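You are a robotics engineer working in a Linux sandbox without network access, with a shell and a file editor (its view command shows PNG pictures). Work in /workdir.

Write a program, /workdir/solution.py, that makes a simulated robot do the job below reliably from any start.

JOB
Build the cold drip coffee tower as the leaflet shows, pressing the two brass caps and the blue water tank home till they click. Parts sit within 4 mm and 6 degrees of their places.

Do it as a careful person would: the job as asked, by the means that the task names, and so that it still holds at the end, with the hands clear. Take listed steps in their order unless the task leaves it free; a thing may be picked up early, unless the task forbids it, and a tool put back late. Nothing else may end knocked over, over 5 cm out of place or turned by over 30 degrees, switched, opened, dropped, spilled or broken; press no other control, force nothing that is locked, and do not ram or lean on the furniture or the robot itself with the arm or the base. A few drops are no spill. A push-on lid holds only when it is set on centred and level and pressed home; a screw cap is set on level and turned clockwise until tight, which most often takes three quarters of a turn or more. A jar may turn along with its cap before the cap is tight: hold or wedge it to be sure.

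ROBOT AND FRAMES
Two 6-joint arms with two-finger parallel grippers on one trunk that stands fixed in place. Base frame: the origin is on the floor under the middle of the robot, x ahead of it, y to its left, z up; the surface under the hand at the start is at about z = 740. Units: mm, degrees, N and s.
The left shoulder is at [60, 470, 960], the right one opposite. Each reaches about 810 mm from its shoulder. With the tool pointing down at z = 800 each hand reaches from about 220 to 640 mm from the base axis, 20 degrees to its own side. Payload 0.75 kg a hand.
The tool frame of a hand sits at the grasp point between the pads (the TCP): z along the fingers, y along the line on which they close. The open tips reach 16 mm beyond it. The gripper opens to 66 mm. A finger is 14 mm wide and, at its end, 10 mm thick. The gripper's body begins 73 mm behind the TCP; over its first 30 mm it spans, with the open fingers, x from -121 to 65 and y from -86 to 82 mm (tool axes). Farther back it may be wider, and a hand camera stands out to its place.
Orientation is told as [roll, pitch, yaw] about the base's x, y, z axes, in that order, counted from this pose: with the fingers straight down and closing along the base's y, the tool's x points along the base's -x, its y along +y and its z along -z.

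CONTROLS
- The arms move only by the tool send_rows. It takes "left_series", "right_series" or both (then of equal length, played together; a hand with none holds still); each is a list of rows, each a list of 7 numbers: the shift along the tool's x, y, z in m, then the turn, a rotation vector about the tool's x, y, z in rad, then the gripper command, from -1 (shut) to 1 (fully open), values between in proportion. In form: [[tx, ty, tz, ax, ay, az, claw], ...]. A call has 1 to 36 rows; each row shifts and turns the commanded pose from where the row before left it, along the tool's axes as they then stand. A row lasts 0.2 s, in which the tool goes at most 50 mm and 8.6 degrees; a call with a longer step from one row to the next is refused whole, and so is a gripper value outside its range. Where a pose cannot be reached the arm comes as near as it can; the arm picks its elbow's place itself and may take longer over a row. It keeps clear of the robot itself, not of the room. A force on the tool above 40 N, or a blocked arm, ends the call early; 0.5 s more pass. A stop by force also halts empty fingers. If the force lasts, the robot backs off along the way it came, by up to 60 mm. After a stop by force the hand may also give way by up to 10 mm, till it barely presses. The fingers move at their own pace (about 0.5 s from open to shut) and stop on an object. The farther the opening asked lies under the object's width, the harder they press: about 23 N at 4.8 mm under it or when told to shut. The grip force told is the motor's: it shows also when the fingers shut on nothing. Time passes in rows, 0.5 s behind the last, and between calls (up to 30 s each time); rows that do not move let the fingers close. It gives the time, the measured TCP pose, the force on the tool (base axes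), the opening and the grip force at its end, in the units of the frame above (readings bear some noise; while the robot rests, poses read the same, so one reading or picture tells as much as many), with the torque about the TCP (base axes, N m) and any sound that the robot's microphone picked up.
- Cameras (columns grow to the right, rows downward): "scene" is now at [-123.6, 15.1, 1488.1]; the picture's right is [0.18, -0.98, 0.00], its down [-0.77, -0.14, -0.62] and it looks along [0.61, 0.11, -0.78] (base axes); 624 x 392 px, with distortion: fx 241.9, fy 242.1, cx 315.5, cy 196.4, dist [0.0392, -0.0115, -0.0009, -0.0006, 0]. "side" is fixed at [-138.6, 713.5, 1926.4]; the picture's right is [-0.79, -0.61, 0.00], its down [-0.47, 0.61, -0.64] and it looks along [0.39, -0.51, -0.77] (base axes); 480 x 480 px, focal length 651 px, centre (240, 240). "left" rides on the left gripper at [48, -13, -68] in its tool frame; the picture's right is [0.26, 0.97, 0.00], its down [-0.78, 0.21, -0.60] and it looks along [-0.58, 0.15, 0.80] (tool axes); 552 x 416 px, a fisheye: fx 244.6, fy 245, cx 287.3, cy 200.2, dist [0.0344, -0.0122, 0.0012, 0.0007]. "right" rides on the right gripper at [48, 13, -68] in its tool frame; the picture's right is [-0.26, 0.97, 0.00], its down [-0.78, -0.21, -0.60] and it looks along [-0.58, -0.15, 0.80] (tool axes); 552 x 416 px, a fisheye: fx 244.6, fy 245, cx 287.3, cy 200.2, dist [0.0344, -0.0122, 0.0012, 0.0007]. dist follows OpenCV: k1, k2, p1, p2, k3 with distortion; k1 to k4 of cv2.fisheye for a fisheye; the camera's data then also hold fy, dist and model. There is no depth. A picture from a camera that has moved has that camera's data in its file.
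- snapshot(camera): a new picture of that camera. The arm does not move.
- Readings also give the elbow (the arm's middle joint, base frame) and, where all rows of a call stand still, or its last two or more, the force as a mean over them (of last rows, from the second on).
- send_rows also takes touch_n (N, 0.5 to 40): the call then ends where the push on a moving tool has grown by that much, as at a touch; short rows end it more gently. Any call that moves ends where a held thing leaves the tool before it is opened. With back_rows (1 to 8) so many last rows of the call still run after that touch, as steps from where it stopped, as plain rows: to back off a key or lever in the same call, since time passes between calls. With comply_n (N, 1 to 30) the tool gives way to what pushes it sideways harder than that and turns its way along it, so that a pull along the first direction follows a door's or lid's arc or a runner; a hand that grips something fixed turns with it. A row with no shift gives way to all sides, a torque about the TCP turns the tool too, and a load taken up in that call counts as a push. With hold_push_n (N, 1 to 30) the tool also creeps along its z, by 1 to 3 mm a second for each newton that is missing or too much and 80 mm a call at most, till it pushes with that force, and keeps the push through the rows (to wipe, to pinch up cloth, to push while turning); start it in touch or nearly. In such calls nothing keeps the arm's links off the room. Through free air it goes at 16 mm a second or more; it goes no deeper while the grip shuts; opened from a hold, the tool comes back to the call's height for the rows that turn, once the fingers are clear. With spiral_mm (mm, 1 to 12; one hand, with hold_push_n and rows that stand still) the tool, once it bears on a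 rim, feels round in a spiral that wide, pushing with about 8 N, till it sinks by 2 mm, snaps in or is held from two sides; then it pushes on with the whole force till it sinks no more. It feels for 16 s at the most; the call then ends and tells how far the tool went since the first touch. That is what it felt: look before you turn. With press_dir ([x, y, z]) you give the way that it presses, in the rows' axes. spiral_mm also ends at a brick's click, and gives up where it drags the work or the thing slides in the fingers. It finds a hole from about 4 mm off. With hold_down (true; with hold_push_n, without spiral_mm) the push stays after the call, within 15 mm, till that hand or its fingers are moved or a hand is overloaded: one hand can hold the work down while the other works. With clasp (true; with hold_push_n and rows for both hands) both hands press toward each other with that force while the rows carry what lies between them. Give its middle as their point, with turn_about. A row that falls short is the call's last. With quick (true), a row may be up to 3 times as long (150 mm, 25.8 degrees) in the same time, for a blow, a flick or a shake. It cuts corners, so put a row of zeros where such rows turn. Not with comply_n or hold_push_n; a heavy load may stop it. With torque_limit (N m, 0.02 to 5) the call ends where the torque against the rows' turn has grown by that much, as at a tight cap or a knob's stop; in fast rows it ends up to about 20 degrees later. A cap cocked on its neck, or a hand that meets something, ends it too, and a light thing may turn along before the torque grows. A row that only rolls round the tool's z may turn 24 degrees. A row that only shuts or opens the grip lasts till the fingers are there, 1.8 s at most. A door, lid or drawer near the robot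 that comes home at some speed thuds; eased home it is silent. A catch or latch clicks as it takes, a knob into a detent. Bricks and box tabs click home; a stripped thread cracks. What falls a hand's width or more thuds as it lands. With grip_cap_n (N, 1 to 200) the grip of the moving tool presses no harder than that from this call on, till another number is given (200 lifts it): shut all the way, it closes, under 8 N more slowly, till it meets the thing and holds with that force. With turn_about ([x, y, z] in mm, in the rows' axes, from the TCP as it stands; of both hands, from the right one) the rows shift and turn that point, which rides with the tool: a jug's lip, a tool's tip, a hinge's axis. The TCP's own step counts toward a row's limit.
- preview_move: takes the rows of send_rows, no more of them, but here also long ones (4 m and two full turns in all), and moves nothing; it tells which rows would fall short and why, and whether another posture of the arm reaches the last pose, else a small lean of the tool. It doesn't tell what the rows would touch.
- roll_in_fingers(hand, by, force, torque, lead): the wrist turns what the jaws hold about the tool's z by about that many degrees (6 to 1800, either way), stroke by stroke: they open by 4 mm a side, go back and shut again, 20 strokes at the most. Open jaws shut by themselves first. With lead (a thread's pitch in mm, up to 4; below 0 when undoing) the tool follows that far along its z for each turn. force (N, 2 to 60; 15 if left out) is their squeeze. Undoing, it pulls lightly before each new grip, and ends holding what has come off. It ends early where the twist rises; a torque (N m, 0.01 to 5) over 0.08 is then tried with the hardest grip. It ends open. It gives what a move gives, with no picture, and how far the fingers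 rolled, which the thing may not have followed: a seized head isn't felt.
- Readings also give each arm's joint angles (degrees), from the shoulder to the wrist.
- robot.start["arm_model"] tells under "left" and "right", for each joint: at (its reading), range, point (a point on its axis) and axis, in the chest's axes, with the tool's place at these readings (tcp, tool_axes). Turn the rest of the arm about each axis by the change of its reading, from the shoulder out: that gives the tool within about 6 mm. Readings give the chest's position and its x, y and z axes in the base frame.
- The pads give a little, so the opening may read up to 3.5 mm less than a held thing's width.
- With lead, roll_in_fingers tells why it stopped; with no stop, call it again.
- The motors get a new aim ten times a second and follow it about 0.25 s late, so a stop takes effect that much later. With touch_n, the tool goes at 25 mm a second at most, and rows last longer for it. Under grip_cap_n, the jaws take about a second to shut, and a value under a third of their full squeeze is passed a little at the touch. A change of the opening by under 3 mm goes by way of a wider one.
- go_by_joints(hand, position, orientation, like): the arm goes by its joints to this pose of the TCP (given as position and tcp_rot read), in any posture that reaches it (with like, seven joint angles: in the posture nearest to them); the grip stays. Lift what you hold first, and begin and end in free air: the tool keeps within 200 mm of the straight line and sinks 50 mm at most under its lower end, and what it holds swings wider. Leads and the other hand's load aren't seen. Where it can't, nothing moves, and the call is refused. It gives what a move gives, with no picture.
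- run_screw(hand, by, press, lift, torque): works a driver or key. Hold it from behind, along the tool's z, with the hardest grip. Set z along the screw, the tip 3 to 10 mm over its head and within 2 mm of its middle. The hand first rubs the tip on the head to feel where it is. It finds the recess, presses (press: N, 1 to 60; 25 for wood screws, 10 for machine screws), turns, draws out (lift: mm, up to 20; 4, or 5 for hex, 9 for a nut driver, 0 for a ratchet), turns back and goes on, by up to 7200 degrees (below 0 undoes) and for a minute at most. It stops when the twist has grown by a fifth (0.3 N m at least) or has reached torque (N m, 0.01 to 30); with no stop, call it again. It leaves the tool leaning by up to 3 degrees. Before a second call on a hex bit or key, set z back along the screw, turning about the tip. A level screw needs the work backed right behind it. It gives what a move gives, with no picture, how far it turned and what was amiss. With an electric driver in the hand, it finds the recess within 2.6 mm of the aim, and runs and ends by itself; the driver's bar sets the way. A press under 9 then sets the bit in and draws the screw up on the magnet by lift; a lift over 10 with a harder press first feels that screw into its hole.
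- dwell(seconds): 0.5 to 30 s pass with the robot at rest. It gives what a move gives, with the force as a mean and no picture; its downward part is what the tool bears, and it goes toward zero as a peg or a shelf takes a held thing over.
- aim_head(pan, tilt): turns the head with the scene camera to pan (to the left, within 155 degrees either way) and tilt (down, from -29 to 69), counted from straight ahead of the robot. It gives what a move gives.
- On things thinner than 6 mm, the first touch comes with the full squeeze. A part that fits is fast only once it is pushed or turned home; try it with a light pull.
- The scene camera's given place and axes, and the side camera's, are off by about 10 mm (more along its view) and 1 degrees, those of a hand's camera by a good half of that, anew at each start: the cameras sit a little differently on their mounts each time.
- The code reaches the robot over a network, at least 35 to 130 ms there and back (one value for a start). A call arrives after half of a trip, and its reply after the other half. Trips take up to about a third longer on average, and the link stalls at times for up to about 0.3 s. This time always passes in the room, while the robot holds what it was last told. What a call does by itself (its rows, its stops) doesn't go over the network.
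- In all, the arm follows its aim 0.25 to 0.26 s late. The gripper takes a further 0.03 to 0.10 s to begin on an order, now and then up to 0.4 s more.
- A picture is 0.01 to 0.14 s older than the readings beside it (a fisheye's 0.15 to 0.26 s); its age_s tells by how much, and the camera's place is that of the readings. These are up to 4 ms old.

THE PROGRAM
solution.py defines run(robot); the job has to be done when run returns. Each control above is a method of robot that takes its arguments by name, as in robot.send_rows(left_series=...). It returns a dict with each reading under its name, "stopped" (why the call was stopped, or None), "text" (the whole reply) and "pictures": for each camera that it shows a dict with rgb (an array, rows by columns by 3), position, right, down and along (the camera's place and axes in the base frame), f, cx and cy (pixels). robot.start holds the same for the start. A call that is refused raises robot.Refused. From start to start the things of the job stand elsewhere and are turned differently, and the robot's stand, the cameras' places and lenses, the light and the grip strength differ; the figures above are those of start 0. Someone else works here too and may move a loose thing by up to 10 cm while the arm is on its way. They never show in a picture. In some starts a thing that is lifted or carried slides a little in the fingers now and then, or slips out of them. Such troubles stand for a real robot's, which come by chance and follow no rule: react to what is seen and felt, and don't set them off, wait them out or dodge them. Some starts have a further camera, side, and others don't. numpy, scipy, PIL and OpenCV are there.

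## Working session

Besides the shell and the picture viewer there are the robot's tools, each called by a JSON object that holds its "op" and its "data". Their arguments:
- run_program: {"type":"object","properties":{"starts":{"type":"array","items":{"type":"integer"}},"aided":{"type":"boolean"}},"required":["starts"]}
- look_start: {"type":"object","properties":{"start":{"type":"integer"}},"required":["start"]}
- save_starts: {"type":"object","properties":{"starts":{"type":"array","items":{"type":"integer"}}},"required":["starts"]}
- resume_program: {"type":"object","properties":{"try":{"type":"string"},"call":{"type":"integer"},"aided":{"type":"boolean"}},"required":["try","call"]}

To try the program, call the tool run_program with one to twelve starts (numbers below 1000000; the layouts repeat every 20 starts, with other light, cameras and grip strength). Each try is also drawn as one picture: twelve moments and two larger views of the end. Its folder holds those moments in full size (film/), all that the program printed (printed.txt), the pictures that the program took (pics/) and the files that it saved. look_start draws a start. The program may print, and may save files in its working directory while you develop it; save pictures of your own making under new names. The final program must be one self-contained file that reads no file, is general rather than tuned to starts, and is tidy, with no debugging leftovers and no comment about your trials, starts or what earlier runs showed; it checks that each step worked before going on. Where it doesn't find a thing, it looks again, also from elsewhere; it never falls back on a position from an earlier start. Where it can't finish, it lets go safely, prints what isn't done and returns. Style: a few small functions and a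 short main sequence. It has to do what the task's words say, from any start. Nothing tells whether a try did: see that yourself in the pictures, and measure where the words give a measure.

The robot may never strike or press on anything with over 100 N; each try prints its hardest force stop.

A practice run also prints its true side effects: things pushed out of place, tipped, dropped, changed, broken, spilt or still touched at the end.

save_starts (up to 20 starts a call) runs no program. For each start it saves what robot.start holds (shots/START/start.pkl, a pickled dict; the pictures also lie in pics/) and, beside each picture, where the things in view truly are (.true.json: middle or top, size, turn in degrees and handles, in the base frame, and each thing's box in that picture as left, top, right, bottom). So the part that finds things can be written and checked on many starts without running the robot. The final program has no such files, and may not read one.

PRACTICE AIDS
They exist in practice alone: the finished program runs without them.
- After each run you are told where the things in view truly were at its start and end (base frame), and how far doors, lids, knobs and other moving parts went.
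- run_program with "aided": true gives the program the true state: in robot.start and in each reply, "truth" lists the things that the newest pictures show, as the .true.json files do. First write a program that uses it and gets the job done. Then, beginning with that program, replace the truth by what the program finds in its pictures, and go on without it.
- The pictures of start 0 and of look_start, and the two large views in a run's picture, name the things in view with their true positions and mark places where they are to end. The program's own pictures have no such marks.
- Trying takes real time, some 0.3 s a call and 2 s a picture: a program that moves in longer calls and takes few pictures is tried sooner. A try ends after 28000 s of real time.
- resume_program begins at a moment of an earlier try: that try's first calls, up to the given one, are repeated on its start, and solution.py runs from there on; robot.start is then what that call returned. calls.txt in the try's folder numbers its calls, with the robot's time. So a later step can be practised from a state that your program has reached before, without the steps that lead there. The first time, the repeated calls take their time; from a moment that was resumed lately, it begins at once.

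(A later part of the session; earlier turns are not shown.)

{"op": "run_program", "data": {"starts": [412,413,414,416,417,419,421,423,425,427,428,431], "aided": true}}

```text
start 412: the program ran to its end; ended at 1071 s after 620 calls; force stops 0; side effects: none; picture: runs/051_start412/film.png
truly, at the start (base frame, mm): coffee tower base middle [400.0, 14.0, 759.0], turned -130.0 degrees; dark tower post middle [527.0, 366.0, 811.0], turned -90.0 degrees; pale tower post middle [526.0, 250.0, 802.0], turned -90.0 degrees; dark tower post middle [527.0, 308.0, 811.0], turned -90.0 degrees; pale tower post middle [526.0, 192.0, 802.0], turned -90.0 degrees; dark tower shelf middle [503.0, -321.0, 758.0], turned -95.0 degrees; pale tower shelf middle [593.0, -329.0, 758.0], turned -95.0 degrees; small glass beaker middle [665.0, 59.0, 775.0], turned -82.0 degrees; amber coffee funnel middle [574.0, 29.0, 770.0], turned 34.0 degrees; steel filter disc middle [340.0, 428.0, 754.0], turned 94.0 degrees; white drip dish middle [354.0, 238.0, 748.0], turned 85.0 degrees; brass drip nozzle middle [507.0, -165.0, 757.0], turned 76.0 degrees; wooden tank lid middle [675.0, 165.0, 753.0], turned -6.0 degrees; brass post cap middle [355.0, -465.0, 750.0], turned 113.0 degrees; brass post cap middle [451.0, -151.0, 750.0], turned -63.0 degrees; blue water tank middle [349.0, -211.0, 776.0], turned -65.0 degrees
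truly, at the end (base frame, mm): coffee tower base middle [400.0, 14.0, 759.0], turned -130.0 degrees; dark tower post middle [446.0, 70.0, 819.0], turned -116.0 degrees; pale tower post middle [446.0, 70.0, 911.0], turned -114.0 degrees; dark tower post middle [354.0, -41.0, 819.0], turned -137.0 degrees; pale tower post middle [354.0, -41.0, 911.0], turned -137.0 degrees; dark tower shelf middle [399.0, 14.0, 856.0], turned -130.0 degrees; pale tower shelf middle [400.0, 13.0, 945.0], turned -130.0 degrees; small glass beaker middle [400.0, 13.0, 795.0], turned -6.0 degrees; amber coffee funnel middle [398.0, 14.0, 873.0], turned 93.0 degrees; steel filter disc middle [397.0, 15.0, 880.0], turned 73.0 degrees; white drip dish middle [398.0, 15.0, 904.0], turned 54.0 degrees; brass drip nozzle middle [400.0, 13.0, 948.0], turned 99.0 degrees; wooden tank lid middle [400.0, 12.0, 1033.0], turned -28.0 degrees; brass post cap middle [446.0, 70.0, 960.0], turned -83.0 degrees; brass post cap middle [354.0, -41.0, 960.0], turned -35.0 degrees; blue water tank middle [400.0, 13.0, 991.0], turned -122.0 degrees

start 413: the program ran to its end; ended at 980 s after 579 calls; force stops 0; side effects: none; picture: runs/051_start413/film.png
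truly, at the start (base frame, mm): coffee tower base middle [426.0, -81.0, 759.0], turned -10.0 degrees; dark tower post middle [557.0, 268.0, 811.0], turned -98.0 degrees; pale tower post middle [542.0, 153.0, 802.0], turned -98.0 degrees; dark tower post middle [549.0, 211.0, 811.0], turned -98.0 degrees; pale tower post middle [534.0, 96.0, 802.0], turned -98.0 degrees; dark tower shelf middle [504.0, -398.0, 758.0], turned -97.0 degrees; pale tower shelf middle [594.0, -409.0, 758.0], turned -97.0 degrees; small glass beaker middle [374.0, 60.0, 775.0], turned -136.0 degrees; amber coffee funnel middle [444.0, 178.0, 770.0], turned -9.0 degrees; steel filter disc middle [431.0, 284.0, 754.0], turned -17.0 degrees; white drip dish middle [661.0, 179.0, 748.0], turned 12.0 degrees; brass drip nozzle middle [464.0, -249.0, 757.0], turned 175.0 degrees; wooden tank lid middle [604.0, 380.0, 753.0], turned -121.0 degrees; brass post cap middle [342.0, -194.0, 750.0], turned 31.0 degrees; brass post cap middle [421.0, -185.0, 750.0], turned 63.0 degrees; blue water tank middle [297.0, -445.0, 776.0], turned 16.0 degrees
truly, at the end (base frame, mm): coffee tower base middle [427.0, -81.0, 759.0], turned -10.0 degrees; dark tower post middle [356.0, -69.0, 819.0], turned -91.0 degrees; pale tower post middle [356.0, -69.0, 911.0], turned -107.0 degrees; dark tower post middle [497.0, -94.0, 819.0], turned -40.0 degrees; pale tower post middle [497.0, -94.0, 911.0], turned -169.0 degrees; dark tower shelf middle [426.0, -81.0, 856.0], turned 170.0 degrees; pale tower shelf middle [426.0, -81.0, 945.0], turned 170.0 degrees; small glass beaker middle [427.0, -82.0, 795.0], turned -150.0 degrees; amber coffee funnel middle [426.0, -82.0, 873.0], turned -92.0 degrees;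 steel filter disc middle [425.0, -82.0, 880.0], turned -135.0 degrees; white drip dish middle [426.0, -83.0, 904.0], turned -23.0 degrees; brass drip nozzle middle [427.0, -81.0, 948.0], turned -162.0 degrees; wooden tank lid middle [427.0, -80.0, 1033.0], turned -93.0 degrees; brass post cap middle [356.0, -69.0, 960.0], turned 77.0 degrees; brass post cap middle [497.0, -94.0, 960.0], turned 90.0 degrees; blue water tank middle [427.0, -80.0, 991.0], turned -36.0 degrees

start 414: the program ran to its end; ended at 1071 s after 628 calls; force stops 0; side effects: none; picture: runs/051_start414/film.png
truly, at the start (base frame, mm): coffee tower base middle [422.0, -30.0, 759.0], turned 142.0 degrees; dark tower post middle [556.0, 327.0, 811.0], turned -90.0 degrees; pale tower post middle [556.0, 211.0, 802.0], turned -90.0 degrees; dark tower post middle [556.0, 269.0, 811.0], turned -90.0 degrees; pale tower post middle [556.0, 153.0, 802.0], turned -90.0 degrees; dark tower shelf middle [482.0, -367.0, 758.0], turned -84.0 degrees; pale tower shelf middle [572.0, -359.0, 758.0], turned -84.0 degrees; small glass beaker middle [429.0, 132.0, 775.0], turned 141.0 degrees; amber coffee funnel middle [383.0, 279.0, 770.0], turned 36.0 degrees; steel filter disc middle [484.0, 289.0, 754.0], turned 17.0 degrees; white drip dish middle [448.0, 403.0, 748.0], turned 163.0 degrees; brass drip nozzle middle [553.0, -198.0, 757.0], turned 20.0 degrees; wooden tank lid middle [650.0, 247.0, 753.0], turned 72.0 degrees; brass post cap middle [336.0, -215.0, 750.0], turned 61.0 degrees; brass post cap middle [290.0, -188.0, 750.0], turned -75.0 degrees; blue water tank middle [312.0, -373.0, 776.0], turned -23.0 degrees
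truly, at the end (base frame, mm): coffee tower base middle [422.0, -30.0, 759.0], turned 142.0 degrees; dark tower post middle [479.0, -75.0, 819.0], turned -69.0 degrees; pale tower post middle [366.0, 14.0, 911.0], turned -110.0 degrees; dark tower post middle [366.0, 15.0, 819.0], turned -87.0 degrees; pale tower post middle [479.0, -75.0, 911.0], turned -177.0 degrees; dark tower shelf middle [422.0, -30.0, 856.0], turned -38.0 degrees; pale tower shelf middle [423.0, -31.0, 945.0], turned 142.0 degrees; small glass beaker middle [422.0, -31.0, 795.0], turned 135.0 degrees; amber coffee funnel middle [422.0, -31.0, 873.0], turned -13.0 degrees; steel filter disc middle [421.0, -32.0, 880.0], turned -13.0 degrees; white drip dish middle [422.0, -32.0, 904.0], turned 63.0 degrees; brass drip nozzle middle [423.0, -30.0, 948.0], turned 36.0 degrees; wooden tank lid middle [423.0, -31.0, 1033.0], turned 45.0 degrees; brass post cap middle [479.0, -75.0, 960.0], turned 62.0 degrees; brass post cap middle [366.0, 14.0, 960.0], turned -46.0 degrees; blue water tank middle [423.0, -30.0, 991.0], turned 93.0 degrees

start 416: the program ran to its end; ended at 1055 s after 599 calls; force stops 0; side effects: none; picture: runs/051_start416/film.png
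truly, at the start (base frame, mm): coffee tower base middle [366.0, -5.0, 759.0], turned 106.0 degrees; dark tower post middle [556.0, 327.0, 811.0], turned -90.0 degrees; pale tower post middle [556.0, 211.0, 802.0], turned -90.0 degrees; dark tower post middle [556.0, 269.0, 811.0], turned -90.0 degrees; pale tower post middle [556.0, 153.0, 802.0], turned -90.0 degrees; dark tower shelf middle [493.0, -334.0, 758.0], turned -69.0 degrees; pale tower shelf middle [578.0, -302.0, 758.0], turned -69.0 degrees; small glass beaker middle [401.0, 187.0, 775.0], turned 157.0 degrees; amber coffee funnel middle [512.0, -12.0, 770.0], turned -66.0 degrees; steel filter disc middle [679.0, 182.0, 754.0], turned 96.0 degrees; white drip dish middle [600.0, 53.0, 748.0], turned -3.0 degrees; brass drip nozzle middle [366.0, -208.0, 757.0], turned -122.0 degrees; wooden tank lid middle [440.0, 303.0, 753.0], turned -55.0 degrees; brass post cap middle [459.0, -204.0, 750.0], turned -75.0 degrees; brass post cap middle [586.0, -79.0, 750.0], turned 131.0 degrees; blue water tank middle [290.0, -383.0, 776.0], turned -142.0 degrees
truly, at the end (base frame, mm): coffee tower base middle [366.0, -5.0, 759.0], turned 106.0 degrees; dark tower post middle [386.0, -75.0, 819.0], turned -103.0 degrees; pale tower post middle [387.0, -75.0, 911.0], turned -111.0 degrees; dark tower post middle [346.0, 63.0, 819.0], turned -96.0 degrees; pale tower post middle [346.0, 63.0, 911.0], turned -112.0 degrees; dark tower shelf middle [366.0, -6.0, 856.0], turned 106.0 degrees; pale tower shelf middle [367.0, -6.0, 945.0], turned -74.0 degrees; small glass beaker middle [366.0, -5.0, 795.0], turned 134.0 degrees; amber coffee funnel middle [367.0, -7.0, 873.0], turned -57.0 degrees; steel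 filter disc middle [366.0, -8.0, 880.0], turned 57.0 degrees; white drip dish middle [368.0, -7.0, 904.0], turned -29.0 degrees; brass drip nozzle middle [367.0, -5.0, 948.0], turned -117.0 degrees; wooden tank lid middle [368.0, -5.0, 1033.0], turned -50.0 degrees; brass post cap middle [387.0, -75.0, 960.0], turned -64.0 degrees; brass post cap middle [346.0, 63.0, 960.0], turned 150.0 degrees; blue water tank middle [367.0, -5.0, 991.0], turned 0.0 degrees

start 417: the program ran to its end; ended at 1422 s after 692 calls; force stops 0; side effects: none; picture: runs/051_start417/film.png
truly, at the start (base frame, mm): coffee tower base middle [500.0, -135.0, 759.0], turned -180.0 degrees; dark tower post middle [657.0, 242.0, 811.0], turned -73.0 degrees; pale tower post middle [691.0, 131.0, 802.0], turned -73.0 degrees; dark tower post middle [674.0, 187.0, 811.0], turned -73.0 degrees; pale tower post middle [708.0, 76.0, 802.0], turned -73.0 degrees; dark tower shelf middle [497.0, -353.0, 758.0], turned -91.0 degrees; pale tower shelf middle [587.0, -354.0, 758.0], turned -91.0 degrees; small glass beaker middle [321.0, -118.0, 775.0], turned 83.0 degrees; amber coffee funnel middle [402.0, 274.0, 770.0], turned 119.0 degrees; steel filter disc middle [528.0, 173.0, 754.0], turned 35.0 degrees; white drip dish middle [295.0, 311.0, 748.0], turned -18.0 degrees; brass drip nozzle middle [339.0, 29.0, 757.0], turned 7.0 degrees; wooden tank lid middle [655.0, 427.0, 753.0], turned 44.0 degrees; brass post cap middle [424.0, -232.0, 750.0], turned 8.0 degrees; brass post cap middle [604.0, 5.0, 750.0], turned 170.0 degrees; blue water tank middle [326.0, -409.0, 776.0], turned -38.0 degrees
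truly, at the end (base frame, mm): coffee tower base middle [500.0, -135.0, 759.0], turned -180.0 degrees; dark tower post middle [428.0, -135.0, 820.0], turned -100.0 degrees; pale tower post middle [428.0, -135.0, 911.0], turned -97.0 degrees; dark tower post middle [572.0, -134.0, 820.0], turned -135.0 degrees; pale tower post middle [572.0, -134.0, 911.0], turned 114.0 degrees; dark tower shelf middle [500.0, -135.0, 857.0], turned -180.0 degrees; pale tower shelf middle [501.0, -135.0, 946.0], turned -180.0 degrees; small glass beaker middle [501.0, -134.0, 795.0], turned 67.0 degrees; amber coffee funnel middle [500.0, -135.0, 873.0], turned -32.0 degrees; steel filter disc middle [499.0, -135.0, 880.0], turned -19.0 degrees; white drip dish middle [500.0, -136.0, 905.0], turned -139.0 degrees; brass drip nozzle middle [339.0, 29.0, 757.0], turned 7.0 degrees; wooden tank lid middle [655.0, 427.0, 753.0], turned 44.0 degrees; brass post cap middle [424.0, -232.0, 750.0], turned 8.0 degrees; brass post cap middle [604.0, 5.0, 750.0], turned 170.0 degrees; blue water tank middle [326.0, -409.0, 776.0], turned -38.0 degrees

start 419: the program ran to its end; ended at 1100 s after 652 calls; force stops 0; side effects: none; picture: runs/051_start419/film.png
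truly, at the start (base frame, mm): coffee tower base middle [444.0, -105.0, 759.0], turned -89.0 degrees; dark tower post middle [540.0, 239.0, 811.0], turned -88.0 degrees; pale tower post middle [543.0, 123.0, 802.0], turned -88.0 degrees; dark tower post middle [541.0, 181.0, 811.0], turned -88.0 degrees; pale tower post middle [545.0, 65.0, 802.0], turned -88.0 degrees; dark tower shelf middle [476.0, -368.0, 758.0], turned -90.0 degrees; pale tower shelf middle [566.0, -368.0, 758.0], turned -90.0 degrees; small glass beaker middle [321.0, 34.0, 775.0], turned -157.0 degrees; amber coffee funnel middle [637.0, 6.0, 770.0], turned 56.0 degrees; steel filter disc middle [589.0, 343.0, 754.0], turned -9.0 degrees; white drip dish middle [449.0, 73.0, 748.0], turned 130.0 degrees; brass drip nozzle middle [297.0, -491.0, 757.0], turned -175.0 degrees; wooden tank lid middle [666.0, 135.0, 753.0], turned 42.0 degrees; brass post cap middle [542.0, -145.0, 750.0], turned 39.0 degrees; brass post cap middle [583.0, -190.0, 750.0], turned 106.0 degrees; blue water tank middle [314.0, -129.0, 776.0], turned -63.0 degrees
truly, at the end (base frame, mm): coffee tower base middle [444.0, -105.0, 759.0], turned -89.0 degrees; dark tower post middle [442.0, -33.0, 819.0], turned -117.0 degrees; pale tower post middle [442.0, -33.0, 911.0], turned -107.0 degrees; dark tower post middle [446.0, -177.0, 819.0], turned -81.0 degrees; pale tower post middle [446.0, -177.0, 911.0], turned -2.0 degrees; dark tower shelf middle [445.0, -106.0, 856.0], turned -89.0 degrees; pale tower shelf middle [444.0, -105.0, 945.0], turned -89.0 degrees; small glass beaker middle [444.0, -105.0, 795.0], turned -174.0 degrees; amber coffee funnel middle [445.0, -106.0, 873.0], turned -2.0 degrees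; steel filter disc middle [446.0, -106.0, 880.0], turned -81.0 degrees; white drip dish middle [445.0, -107.0, 904.0], turned 88.0 degrees; brass drip nozzle middle [445.0, -106.0, 948.0], turned -119.0 degrees; wooden tank lid middle [444.0, -106.0, 1033.0], turned 43.0 degrees; brass post cap middle [442.0, -33.0, 960.0], turned -22.0 degrees; brass post cap middle [446.0, -177.0, 960.0], turned 121.0 degrees; blue water tank middle [445.0, -106.0, 991.0], turned -74.0 degrees

start 421: the program ran to its end; ended at 993 s after 579 calls; force stops 0; side effects: none; picture: runs/051_start421/film.png
truly, at the start (base frame, mm): coffee tower base middle [369.0, 48.0, 759.0], turned -89.0 degrees; dark tower post middle [684.0, 285.0, 811.0], turned -115.0 degrees; pale tower post middle [635.0, 179.0, 802.0], turned -115.0 degrees; dark tower post middle [660.0, 232.0, 811.0], turned -115.0 degrees; pale tower post middle [611.0, 127.0, 802.0], turned -115.0 degrees; dark tower shelf middle [472.0, -329.0, 758.0], turned -85.0 degrees; pale tower shelf middle [562.0, -321.0, 758.0], turned -85.0 degrees; small glass beaker middle [395.0, -154.0, 775.0], turned -90.0 degrees; amber coffee funnel middle [586.0, 22.0, 770.0], turned 172.0 degrees; steel filter disc middle [379.0, 245.0, 754.0], turned -4.0 degrees; white drip dish middle [314.0, -152.0, 748.0], turned -92.0 degrees; brass drip nozzle middle [502.0, -97.0, 757.0], turned 140.0 degrees; wooden tank lid middle [482.0, 254.0, 753.0], turned 80.0 degrees; brass post cap middle [530.0, 79.0, 750.0], turned 172.0 degrees; brass post cap middle [493.0, -153.0, 750.0], turned 77.0 degrees; blue water tank middle [287.0, -288.0, 776.0], turned -41.0 degrees
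truly, at the end (base frame, mm): coffee tower base middle [369.0, 48.0, 759.0], turned -89.0 degrees; dark tower post middle [370.0, -24.0, 819.0], turned -152.0 degrees; pale tower post middle [371.0, -24.0, 911.0], turned -112.0 degrees; dark tower post middle [367.0, 120.0, 819.0], turned -110.0 degrees; pale tower post middle [367.0, 120.0, 911.0], turned -131.0 degrees; dark tower shelf middle [369.0, 48.0, 856.0], turned -89.0 degrees; pale tower shelf middle [369.0, 49.0, 945.0], turned -89.0 degrees; small glass beaker middle [370.0, 49.0, 795.0], turned -72.0 degrees; amber coffee funnel middle [369.0, 48.0, 873.0], turned 142.0 degrees; steel filter disc middle [369.0, 48.0, 880.0], turned -20.0 degrees; white drip dish middle [369.0, 48.0, 904.0], turned -70.0 degrees; brass drip nozzle middle [369.0, 49.0, 948.0], turned 149.0 degrees; wooden tank lid middle [370.0, 49.0, 1033.0], turned 52.0 degrees; brass post cap middle [367.0, 120.0, 960.0], turned 171.0 degrees; brass post cap middle [371.0, -24.0, 960.0], turned 90.0 degrees; blue water tank middle [369.0, 49.0, 991.0], turned 95.0 degrees

start 423: the program ran to its end; ended at 1038 s after 570 calls; force stops 0; side effects: none; picture: runs/051_start423/film.png
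truly, at the start (base frame, mm): coffee tower base middle [431.0, -85.0, 759.0], turned 108.0 degrees; dark tower post middle [579.0, 371.0, 811.0], turned -119.0 degrees; pale tower post middle [523.0, 269.0, 802.0], turned -119.0 degrees; dark tower post middle [551.0, 320.0, 811.0], turned -119.0 degrees; pale tower post middle [496.0, 218.0, 802.0], turned -119.0 degrees; dark tower shelf middle [469.0, -316.0, 758.0], turned -96.0 degrees; pale tower shelf middle [558.0, -326.0, 758.0], turned -96.0 degrees; small glass beaker middle [482.0, 103.0, 775.0], turned 5.0 degrees; amber coffee funnel middle [339.0, 415.0, 770.0], turned -98.0 degrees; steel filter disc middle [312.0, 279.0, 754.0], turned -18.0 degrees; white drip dish middle [385.0, 276.0, 748.0], turned 95.0 degrees; brass drip nozzle middle [291.0, 4.0, 757.0], turned 1.0 degrees; wooden tank lid middle [333.0, 170.0, 753.0], turned 106.0 degrees; brass post cap middle [588.0, -44.0, 750.0], turned 158.0 degrees; brass post cap middle [595.0, -92.0, 750.0], turned 96.0 degrees; blue water tank middle [365.0, -487.0, 776.0], turned -175.0 degrees
truly, at the end (base frame, mm): coffee tower base middle [431.0, -85.0, 759.0], turned 108.0 degrees; dark tower post middle [409.0, -17.0, 819.0], turned -104.0 degrees; pale tower post middle [409.0, -17.0, 911.0], turned -106.0 degrees; dark tower post middle [453.0, -154.0, 819.0], turned -67.0 degrees; pale tower post middle [453.0, -154.0, 911.0], turned -33.0 degrees; dark tower shelf middle [432.0, -85.0, 856.0], turned -72.0 degrees; pale tower shelf middle [431.0, -86.0, 945.0], turned -72.0 degrees; small glass beaker middle [430.0, -86.0, 795.0], turned -32.0 degrees; amber coffee funnel middle [432.0, -86.0, 873.0], turned -43.0 degrees;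 steel filter disc middle [433.0, -86.0, 880.0], turned 61.0 degrees; white drip dish middle [433.0, -86.0, 904.0], turned 168.0 degrees; brass drip nozzle middle [432.0, -86.0, 948.0], turned -3.0 degrees; wooden tank lid middle [432.0, -87.0, 1033.0], turned 92.0 degrees; brass post cap middle [453.0, -154.0, 960.0], turned 67.0 degrees; brass post cap middle [409.0, -17.0, 960.0], turned 87.0 degrees; blue water tank middle [432.0, -86.0, 991.0], turned -125.0 degrees

start 425: the program ran to its end; ended at 1284 s after 737 calls; force stops 0; side effects: none; picture: runs/051_start425/film.png
truly, at the start (base frame, mm): coffee tower base middle [481.0, -160.0, 759.0], turned 177.0 degrees; dark tower post middle [692.0, 313.0, 811.0], turned -119.0 degrees; pale tower post middle [636.0, 212.0, 802.0], turned -119.0 degrees; dark tower post middle [664.0, 263.0, 811.0], turned -119.0 degrees; pale tower post middle [608.0, 161.0, 802.0], turned -119.0 degrees; dark tower shelf middle [496.0, -399.0, 758.0], turned -79.0 degrees; pale tower shelf middle [584.0, -381.0, 758.0], turned -79.0 degrees; small glass beaker middle [642.0, 23.0, 775.0], turned -4.0 degrees; amber coffee funnel middle [384.0, 60.0, 770.0], turned 152.0 degrees; steel filter disc middle [401.0, 212.0, 754.0], turned -42.0 degrees; white drip dish middle [488.0, 74.0, 748.0], turned 22.0 degrees; brass drip nozzle middle [306.0, -277.0, 757.0], turned -122.0 degrees; wooden tank lid middle [464.0, 297.0, 753.0], turned 67.0 degrees; brass post cap middle [318.0, -137.0, 750.0], turned 56.0 degrees; brass post cap middle [412.0, -13.0, 750.0], turned 51.0 degrees; blue water tank middle [349.0, -477.0, 776.0], turned 12.0 degrees
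truly, at the end (base frame, mm): coffee tower base middle [481.0, -160.0, 759.0], turned 177.0 degrees; dark tower post middle [553.0, -163.0, 819.0], turned -132.0 degrees; pale tower post middle [409.0, -156.0, 911.0], turned 149.0 degrees; dark tower post middle [409.0, -156.0, 819.0], turned -112.0 degrees; pale tower post middle [553.0, -163.0, 911.0], turned 141.0 degrees; dark tower shelf middle [481.0, -160.0, 856.0], turned -3.0 degrees; pale tower shelf middle [481.0, -160.0, 945.0], turned -3.0 degrees; small glass beaker middle [481.0, -161.0, 795.0], turned -41.0 degrees; amber coffee funnel middle [482.0, -160.0, 873.0], turned 131.0 degrees; steel filter disc middle [482.0, -161.0, 880.0], turned -94.0 degrees; white drip dish middle [483.0, -159.0, 904.0], turned 13.0 degrees; brass drip nozzle middle [482.0, -159.0, 948.0], turned -162.0 degrees; wooden tank lid middle [481.0, -160.0, 1033.0], turned 4.0 degrees; brass post cap middle [409.0, -156.0, 960.0], turned -21.0 degrees; brass post cap middle [553.0, -163.0, 960.0], turned 40.0 degrees; blue water tank middle [482.0, -159.0, 991.0], turned 58.0 degrees

start 427: the program ran to its end; ended at 1171 s after 738 calls; force stops 0; side effects: none; picture: runs/051_start427/film.png
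truly, at the start (base frame, mm): coffee tower base middle [457.0, -102.0, 759.0], turned -162.0 degrees; dark tower post middle [485.0, 223.0, 811.0], turned -125.0 degrees; pale tower post middle [419.0, 128.0, 802.0], turned -125.0 degrees; dark tower post middle [452.0, 175.0, 811.0], turned -125.0 degrees; pale tower post middle [386.0, 80.0, 802.0], turned -125.0 degrees; dark tower shelf middle [496.0, -371.0, 758.0], turned -92.0 degrees; pale tower shelf middle [586.0, -374.0, 758.0], turned -92.0 degrees; small glass beaker middle [598.0, 172.0, 775.0], turned -78.0 degrees; amber coffee funnel middle [296.0, -33.0, 770.0], turned 93.0 degrees; steel filter disc middle [578.0, 358.0, 754.0], turned 108.0 degrees; white drip dish middle [638.0, 61.0, 748.0], turned -53.0 degrees; brass drip nozzle middle [302.0, -421.0, 757.0], turned -179.0 degrees; wooden tank lid middle [410.0, 324.0, 753.0], turned 91.0 degrees; brass post cap middle [427.0, 11.0, 750.0], turned 162.0 degrees; brass post cap middle [558.0, 55.0, 750.0], turned 35.0 degrees; blue water tank middle [391.0, -484.0, 776.0], turned 73.0 degrees
truly, at the end (base frame, mm): coffee tower base middle [457.0, -102.0, 759.0], turned -162.0 degrees; dark tower post middle [526.0, -80.0, 819.0], turned -63.0 degrees; pale tower post middle [389.0, -124.0, 911.0], turned -138.0 degrees; dark tower post middle [389.0, -125.0, 819.0], turned -97.0 degrees; pale tower post middle [526.0, -80.0, 911.0], turned -143.0 degrees; dark tower shelf middle [458.0, -102.0, 856.0], turned -162.0 degrees; pale tower shelf middle [457.0, -102.0, 945.0], turned -162.0 degrees; small glass beaker middle [458.0, -103.0, 795.0], turned -83.0 degrees; amber coffee funnel middle [458.0, -101.0, 873.0], turned 48.0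 degrees; steel filter disc middle [458.0, -101.0, 880.0], turned 7.0 degrees; white drip dish middle [459.0, -102.0, 904.0], turned -67.0 degrees; brass drip nozzle middle [458.0, -101.0, 948.0], turned -155.0 degrees; wooden tank lid middle [458.0, -101.0, 1033.0], turned 177.0 degrees; brass post cap middle [526.0, -80.0, 960.0], turned -154.0 degrees; brass post cap middle [389.0, -124.0, 960.0], turned 36.0 degrees; blue water tank middle [458.0, -101.0, 991.0], turned 117.0 degrees

start 428: the program ran to its end; ended at 1132 s after 637 calls; force stops 0; side effects: none; picture: runs/051_start428/film.png
truly, at the start (base frame, mm): coffee tower base middle [420.0, -103.0, 759.0], turned 82.0 degrees; dark tower post middle [616.0, 314.0, 811.0], turned -74.0 degrees; pale tower post middle [648.0, 202.0, 802.0], turned -74.0 degrees; dark tower post middle [632.0, 258.0, 811.0], turned -74.0 degrees; pale tower post middle [663.0, 146.0, 802.0], turned -74.0 degrees; dark tower shelf middle [485.0, -367.0, 758.0], turned -96.0 degrees; pale tower shelf middle [575.0, -376.0, 758.0], turned -96.0 degrees; small glass beaker middle [365.0, 147.0, 775.0], turned 152.0 degrees; amber coffee funnel middle [397.0, 331.0, 770.0], turned 145.0 degrees; steel filter disc middle [377.0, 55.0, 754.0], turned 123.0 degrees; white drip dish middle [465.0, 206.0, 748.0], turned -13.0 degrees; brass drip nozzle middle [309.0, -119.0, 757.0], turned 59.0 degrees; wooden tank lid middle [561.0, 46.0, 753.0], turned 178.0 degrees; brass post cap middle [341.0, -488.0, 750.0], turned -37.0 degrees; brass post cap middle [564.0, -28.0, 750.0], turned 150.0 degrees; blue water tank middle [291.0, -296.0, 776.0], turned -40.0 degrees
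truly, at the end (base frame, mm): coffee tower base middle [420.0, -104.0, 759.0], turned 82.0 degrees; dark tower post middle [431.0, -32.0, 819.0], turned -106.0 degrees; pale tower post middle [430.0, -32.0, 911.0], turned -108.0 degrees; dark tower post middle [410.0, -175.0, 819.0], turned -50.0 degrees; pale tower post middle [410.0, -175.0, 911.0], turned -142.0 degrees; dark tower shelf middle [421.0, -103.0, 856.0], turned -99.0 degrees; pale tower shelf middle [420.0, -104.0, 945.0], turned -98.0 degrees; small glass beaker middle [420.0, -103.0, 795.0], turned 82.0 degrees; amber coffee funnel middle [420.0, -103.0, 873.0], turned -5.0 degrees; steel filter disc middle [420.0, -102.0, 880.0], turned 160.0 degrees; white drip dish middle [422.0, -104.0, 904.0], turned -139.0 degrees; brass drip nozzle middle [420.0, -104.0, 948.0], turned -73.0 degrees; wooden tank lid middle [419.0, -104.0, 1033.0], turned -169.0 degrees; brass post cap middle [430.0, -32.0, 960.0], turned 92.0 degrees; brass post cap middle [410.0, -175.0, 960.0], turned 62.0 degrees; blue water tank middle [420.0, -104.0, 991.0], turned -26.0 degrees

start 431: the program ran to its end; ended at 1136 s after 635 calls; force stops 0; side effects: none; picture: runs/051_start431/film.png
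truly, at the start (base frame, mm): coffee tower base middle [431.0, -59.0, 759.0], turned 176.0 degrees; dark tower post middle [666.0, 286.0, 811.0], turned -106.0 degrees; pale tower post middle [634.0, 174.0, 802.0], turned -106.0 degrees; dark tower post middle [650.0, 230.0, 811.0], turned -106.0 degrees; pale tower post middle [618.0, 119.0, 802.0], turned -106.0 degrees; dark tower shelf middle [538.0, -414.0, 758.0], turned -90.0 degrees; pale tower shelf middle [628.0, -415.0, 758.0], turned -90.0 degrees; small glass beaker middle [618.0, -138.0, 775.0], turned 136.0 degrees; amber coffee funnel middle [392.0, 388.0, 770.0], turned 90.0 degrees; steel filter disc middle [483.0, 352.0, 754.0], turned 35.0 degrees; white drip dish middle [592.0, -13.0, 748.0], turned -21.0 degrees; brass drip nozzle middle [450.0, -249.0, 757.0], turned -76.0 degrees; wooden tank lid middle [470.0, 184.0, 753.0], turned 73.0 degrees; brass post cap middle [402.0, -183.0, 750.0], turned 104.0 degrees; brass post cap middle [451.0, -169.0, 750.0], turned -67.0 degrees; blue water tank middle [628.0, -228.0, 776.0], turned -101.0 degrees
truly, at the end (base frame, mm): coffee tower base middle [431.0, -59.0, 759.0], turned 176.0 degrees; dark tower post middle [359.0, -54.0, 819.0], turned -107.0 degrees; pale tower post middle [359.0, -54.0, 911.0], turned -99.0 degrees; dark tower post middle [503.0, -64.0, 819.0], turned -88.0 degrees; pale tower post middle [503.0, -64.0, 911.0], turned -107.0 degrees; dark tower shelf middle [431.0, -59.0, 856.0], turned 176.0 degrees; pale tower shelf middle [431.0, -59.0, 945.0], turned 176.0 degrees; small glass beaker middle [432.0, -59.0, 795.0], turned -159.0 degrees; amber coffee funnel middle [432.0, -58.0, 873.0], turned 148.0 degrees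; steel filter disc middle [431.0, -59.0, 880.0], turned 64.0 degrees; white drip dish middle [432.0, -59.0, 904.0], turned 4.0 degrees; brass drip nozzle middle [431.0, -59.0, 948.0], turned -69.0 degrees; wooden tank lid middle [431.0, -58.0, 1033.0], turned 148.0 degrees; brass post cap middle [359.0, -54.0, 960.0], turned 142.0 degrees; brass post cap middle [503.0, -64.0, 960.0], turned -64.0 degrees; blue water tank middle [431.0, -59.0, 991.0], turned -74.0 degrees
```

```bash
cd /workdir; grep '^\*' runs/051*/detail.txt | grep -v -e "found " -e END | sed 's|runs/051_start||; s|/detail.txt:\*||' | cut -c1-150 | head -40; sed -n '/== pale shelf/,$p' runs/051_start417/detail.txt | grep -v -e tour -e close_views | cut -c1-160 | tail -42
```

```text
412 c442 TEXT stopped in row 7 (right hand): the held thing left the tool; the commanded pose is now the measured one
412 c443 PRINT cap: stopped in row 7 (right hand): the held thing left the tool; the commanded pose is now the measured one
412 c447 MOVED cap [355. -465. 750.] -> [360. -470. 750.] tilt 0
413 c475 L176 seat r j0.1/0.0 cap 0.51/106 d10.3/1.9 e[-7.7 -10.9 -5.7] lean 1.6/1 foot 210 off [4.4 6.4 -5.8] mis 9.5 op 20.6 F[-8. -8. -0.]
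414 c286 MOVED dish [448. 403. 748.] -> [427. 462. 748.] tilt 0
414 c286 PRINT dish: it is not where it was
416 c511 MOVED tank [290. -383. 776.] -> [302. -454. 773.] tilt 39
416 c511 PRINT tank: it is not where it was
417 c499 TEXT stopped in row 5 (right hand): the held thing left the tool; the commanded pose is now the measured one
417 c500 PRINT pale shelf: stopped in row 5 (right hand): the held thing left the tool; the commanded pose is now the measured one
417 c691 PRINT Not done: pale shelf, cap, cap, nozzle, tank, lid (the pale shelf is nowhere to be seen).
428 c256 TEXT stopped in row 9 (left hand): the held thing left the tool; the commanded pose is now the measured one
428 c257 PRINT funnel: stopped in row 9 (left hand): the held thing left the tool; the commanded pose is now the measured one
431 c247 MOVED funnel [392. 388. 770.] -> [369. 328. 770.] tilt 0
431 c247 PRINT funnel: it is not where it was
c483 == pale shelf t903.9 cpu67
c483 take pale shelf right cost 5.2 at [587.2 -357.7 753.6] lean 0 hand tilt 14/14
c488 L191 come_over r j1.2/0.2 pale shelf 0.96/300 d0.7/0.0 e[0.2 -3. 0.1] lean 0.3/0 foot 14 rel [11.9 1.8 44.1] [-0.1 -0. -0.2]
c490 L192 come_over r j0.1/0.1 pale shelf 0.97/301 d0.2/0.0 e[0.1 -2.9 0.1] lean 0.2/0 foot 14 rel [11.8 1.3 43.7] [-0.1 0.2 -0.]
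c492 L193 come_over r j0.1/0.0 pale shelf 0.97/302 d0.0/0.0 e[0.1 -2.9 0.1] lean 0.2/0 foot 14 rel [10.1 -0.1 43.8] [0.2 0.1 0.1]
c494 L194 grip r j0.6/0.1 pale shelf 0.96/430 d0.2/0.0 e[0.3 -2.8 0.] lean 0.2/0 foot 14 rel [0. -0.7 1.5] [0. -0.1 -0.2]
c497 L195 take r j0.4/0.1 pale shelf 0.87/395 d0.5/0.2 e[0.4 -2.5 -0.5] lean 0.2/0 foot 58 rel [-0.4 0. 1.] [-0.1 -0.3 -0.2] op 54.7 F[-1. -0. -6.]
* c499 TEXT stopped in row 5 (right hand): the held thing left the tool; the commanded pose is now the measured one
* c500 PRINT pale shelf: stopped in row 5 (right hand): the held thing left the tool; the commanded pose is now the measured one
c502 search pale shelf
c511 find pale shelf 0.00 [492.6 -159.4 744.5] tilt 0 views 3
c542 find pale shelf 0.01 [502.9 -169.2 744.5] tilt 0 views 18
c550 find pale shelf 0.22 [620.7 -365.2 744.5] tilt 0 views 21
c577 find pale shelf 0.01 [491.7 -165.4 744.5] tilt 0 views 34
c584 find pale shelf 0.01 [674.2 153.4 758.5] tilt 0 views 22
c613 find pale shelf 0.01 [505.1 -165.8 744.5] tilt 0 views 36
c621 find pale shelf 0.02 [676.6 159. 744.5] tilt 0 views 22
c650 find pale shelf 0.00 [492.2 -161.7 744.5] tilt 0 views 36
c660 find pale shelf 0.19 [505. -171.4 744.5] tilt 0 views 22
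c691 find pale shelf 0.00 [501.5 -166. 744.5] tilt 0 views 37
* c691 PRINT Not done: pale shelf, cap, cap, nozzle, tank, lid (the pale shelf is nowhere to be seen).
c691 leave left [-0.4 -0. -0.1 0.1 -1.3 -2.9], right [-0.8 -0.1 -0.1 1.1 0.2 -4.4]
* c692 END looks 282 t1422.3 wall 1737 cpu 111 mem 559
```

```bash
cd /workdir; ls; wc -l src/*.py
```

```text
__pycache__
build.py
dev
good_048.py
main.py
pics
runs
shots
solution.py
src
src_020
src_023
src_028
src_033
src_037
src_040
src_042
src_046
src_047
src_048
src_050
start0
tr.py
v
   93 src/00_head.py
   60 src/05_belief.py
  105 src/08_shapes.py
  277 src/10_arm.py
  107 src/15_kinds.py
  176 src/20_picture.py
  181 src/25_find.py
  231 src/30_plan.py
  249 src/40_bench.py
  453 src/50_job.py
 1932 total
```

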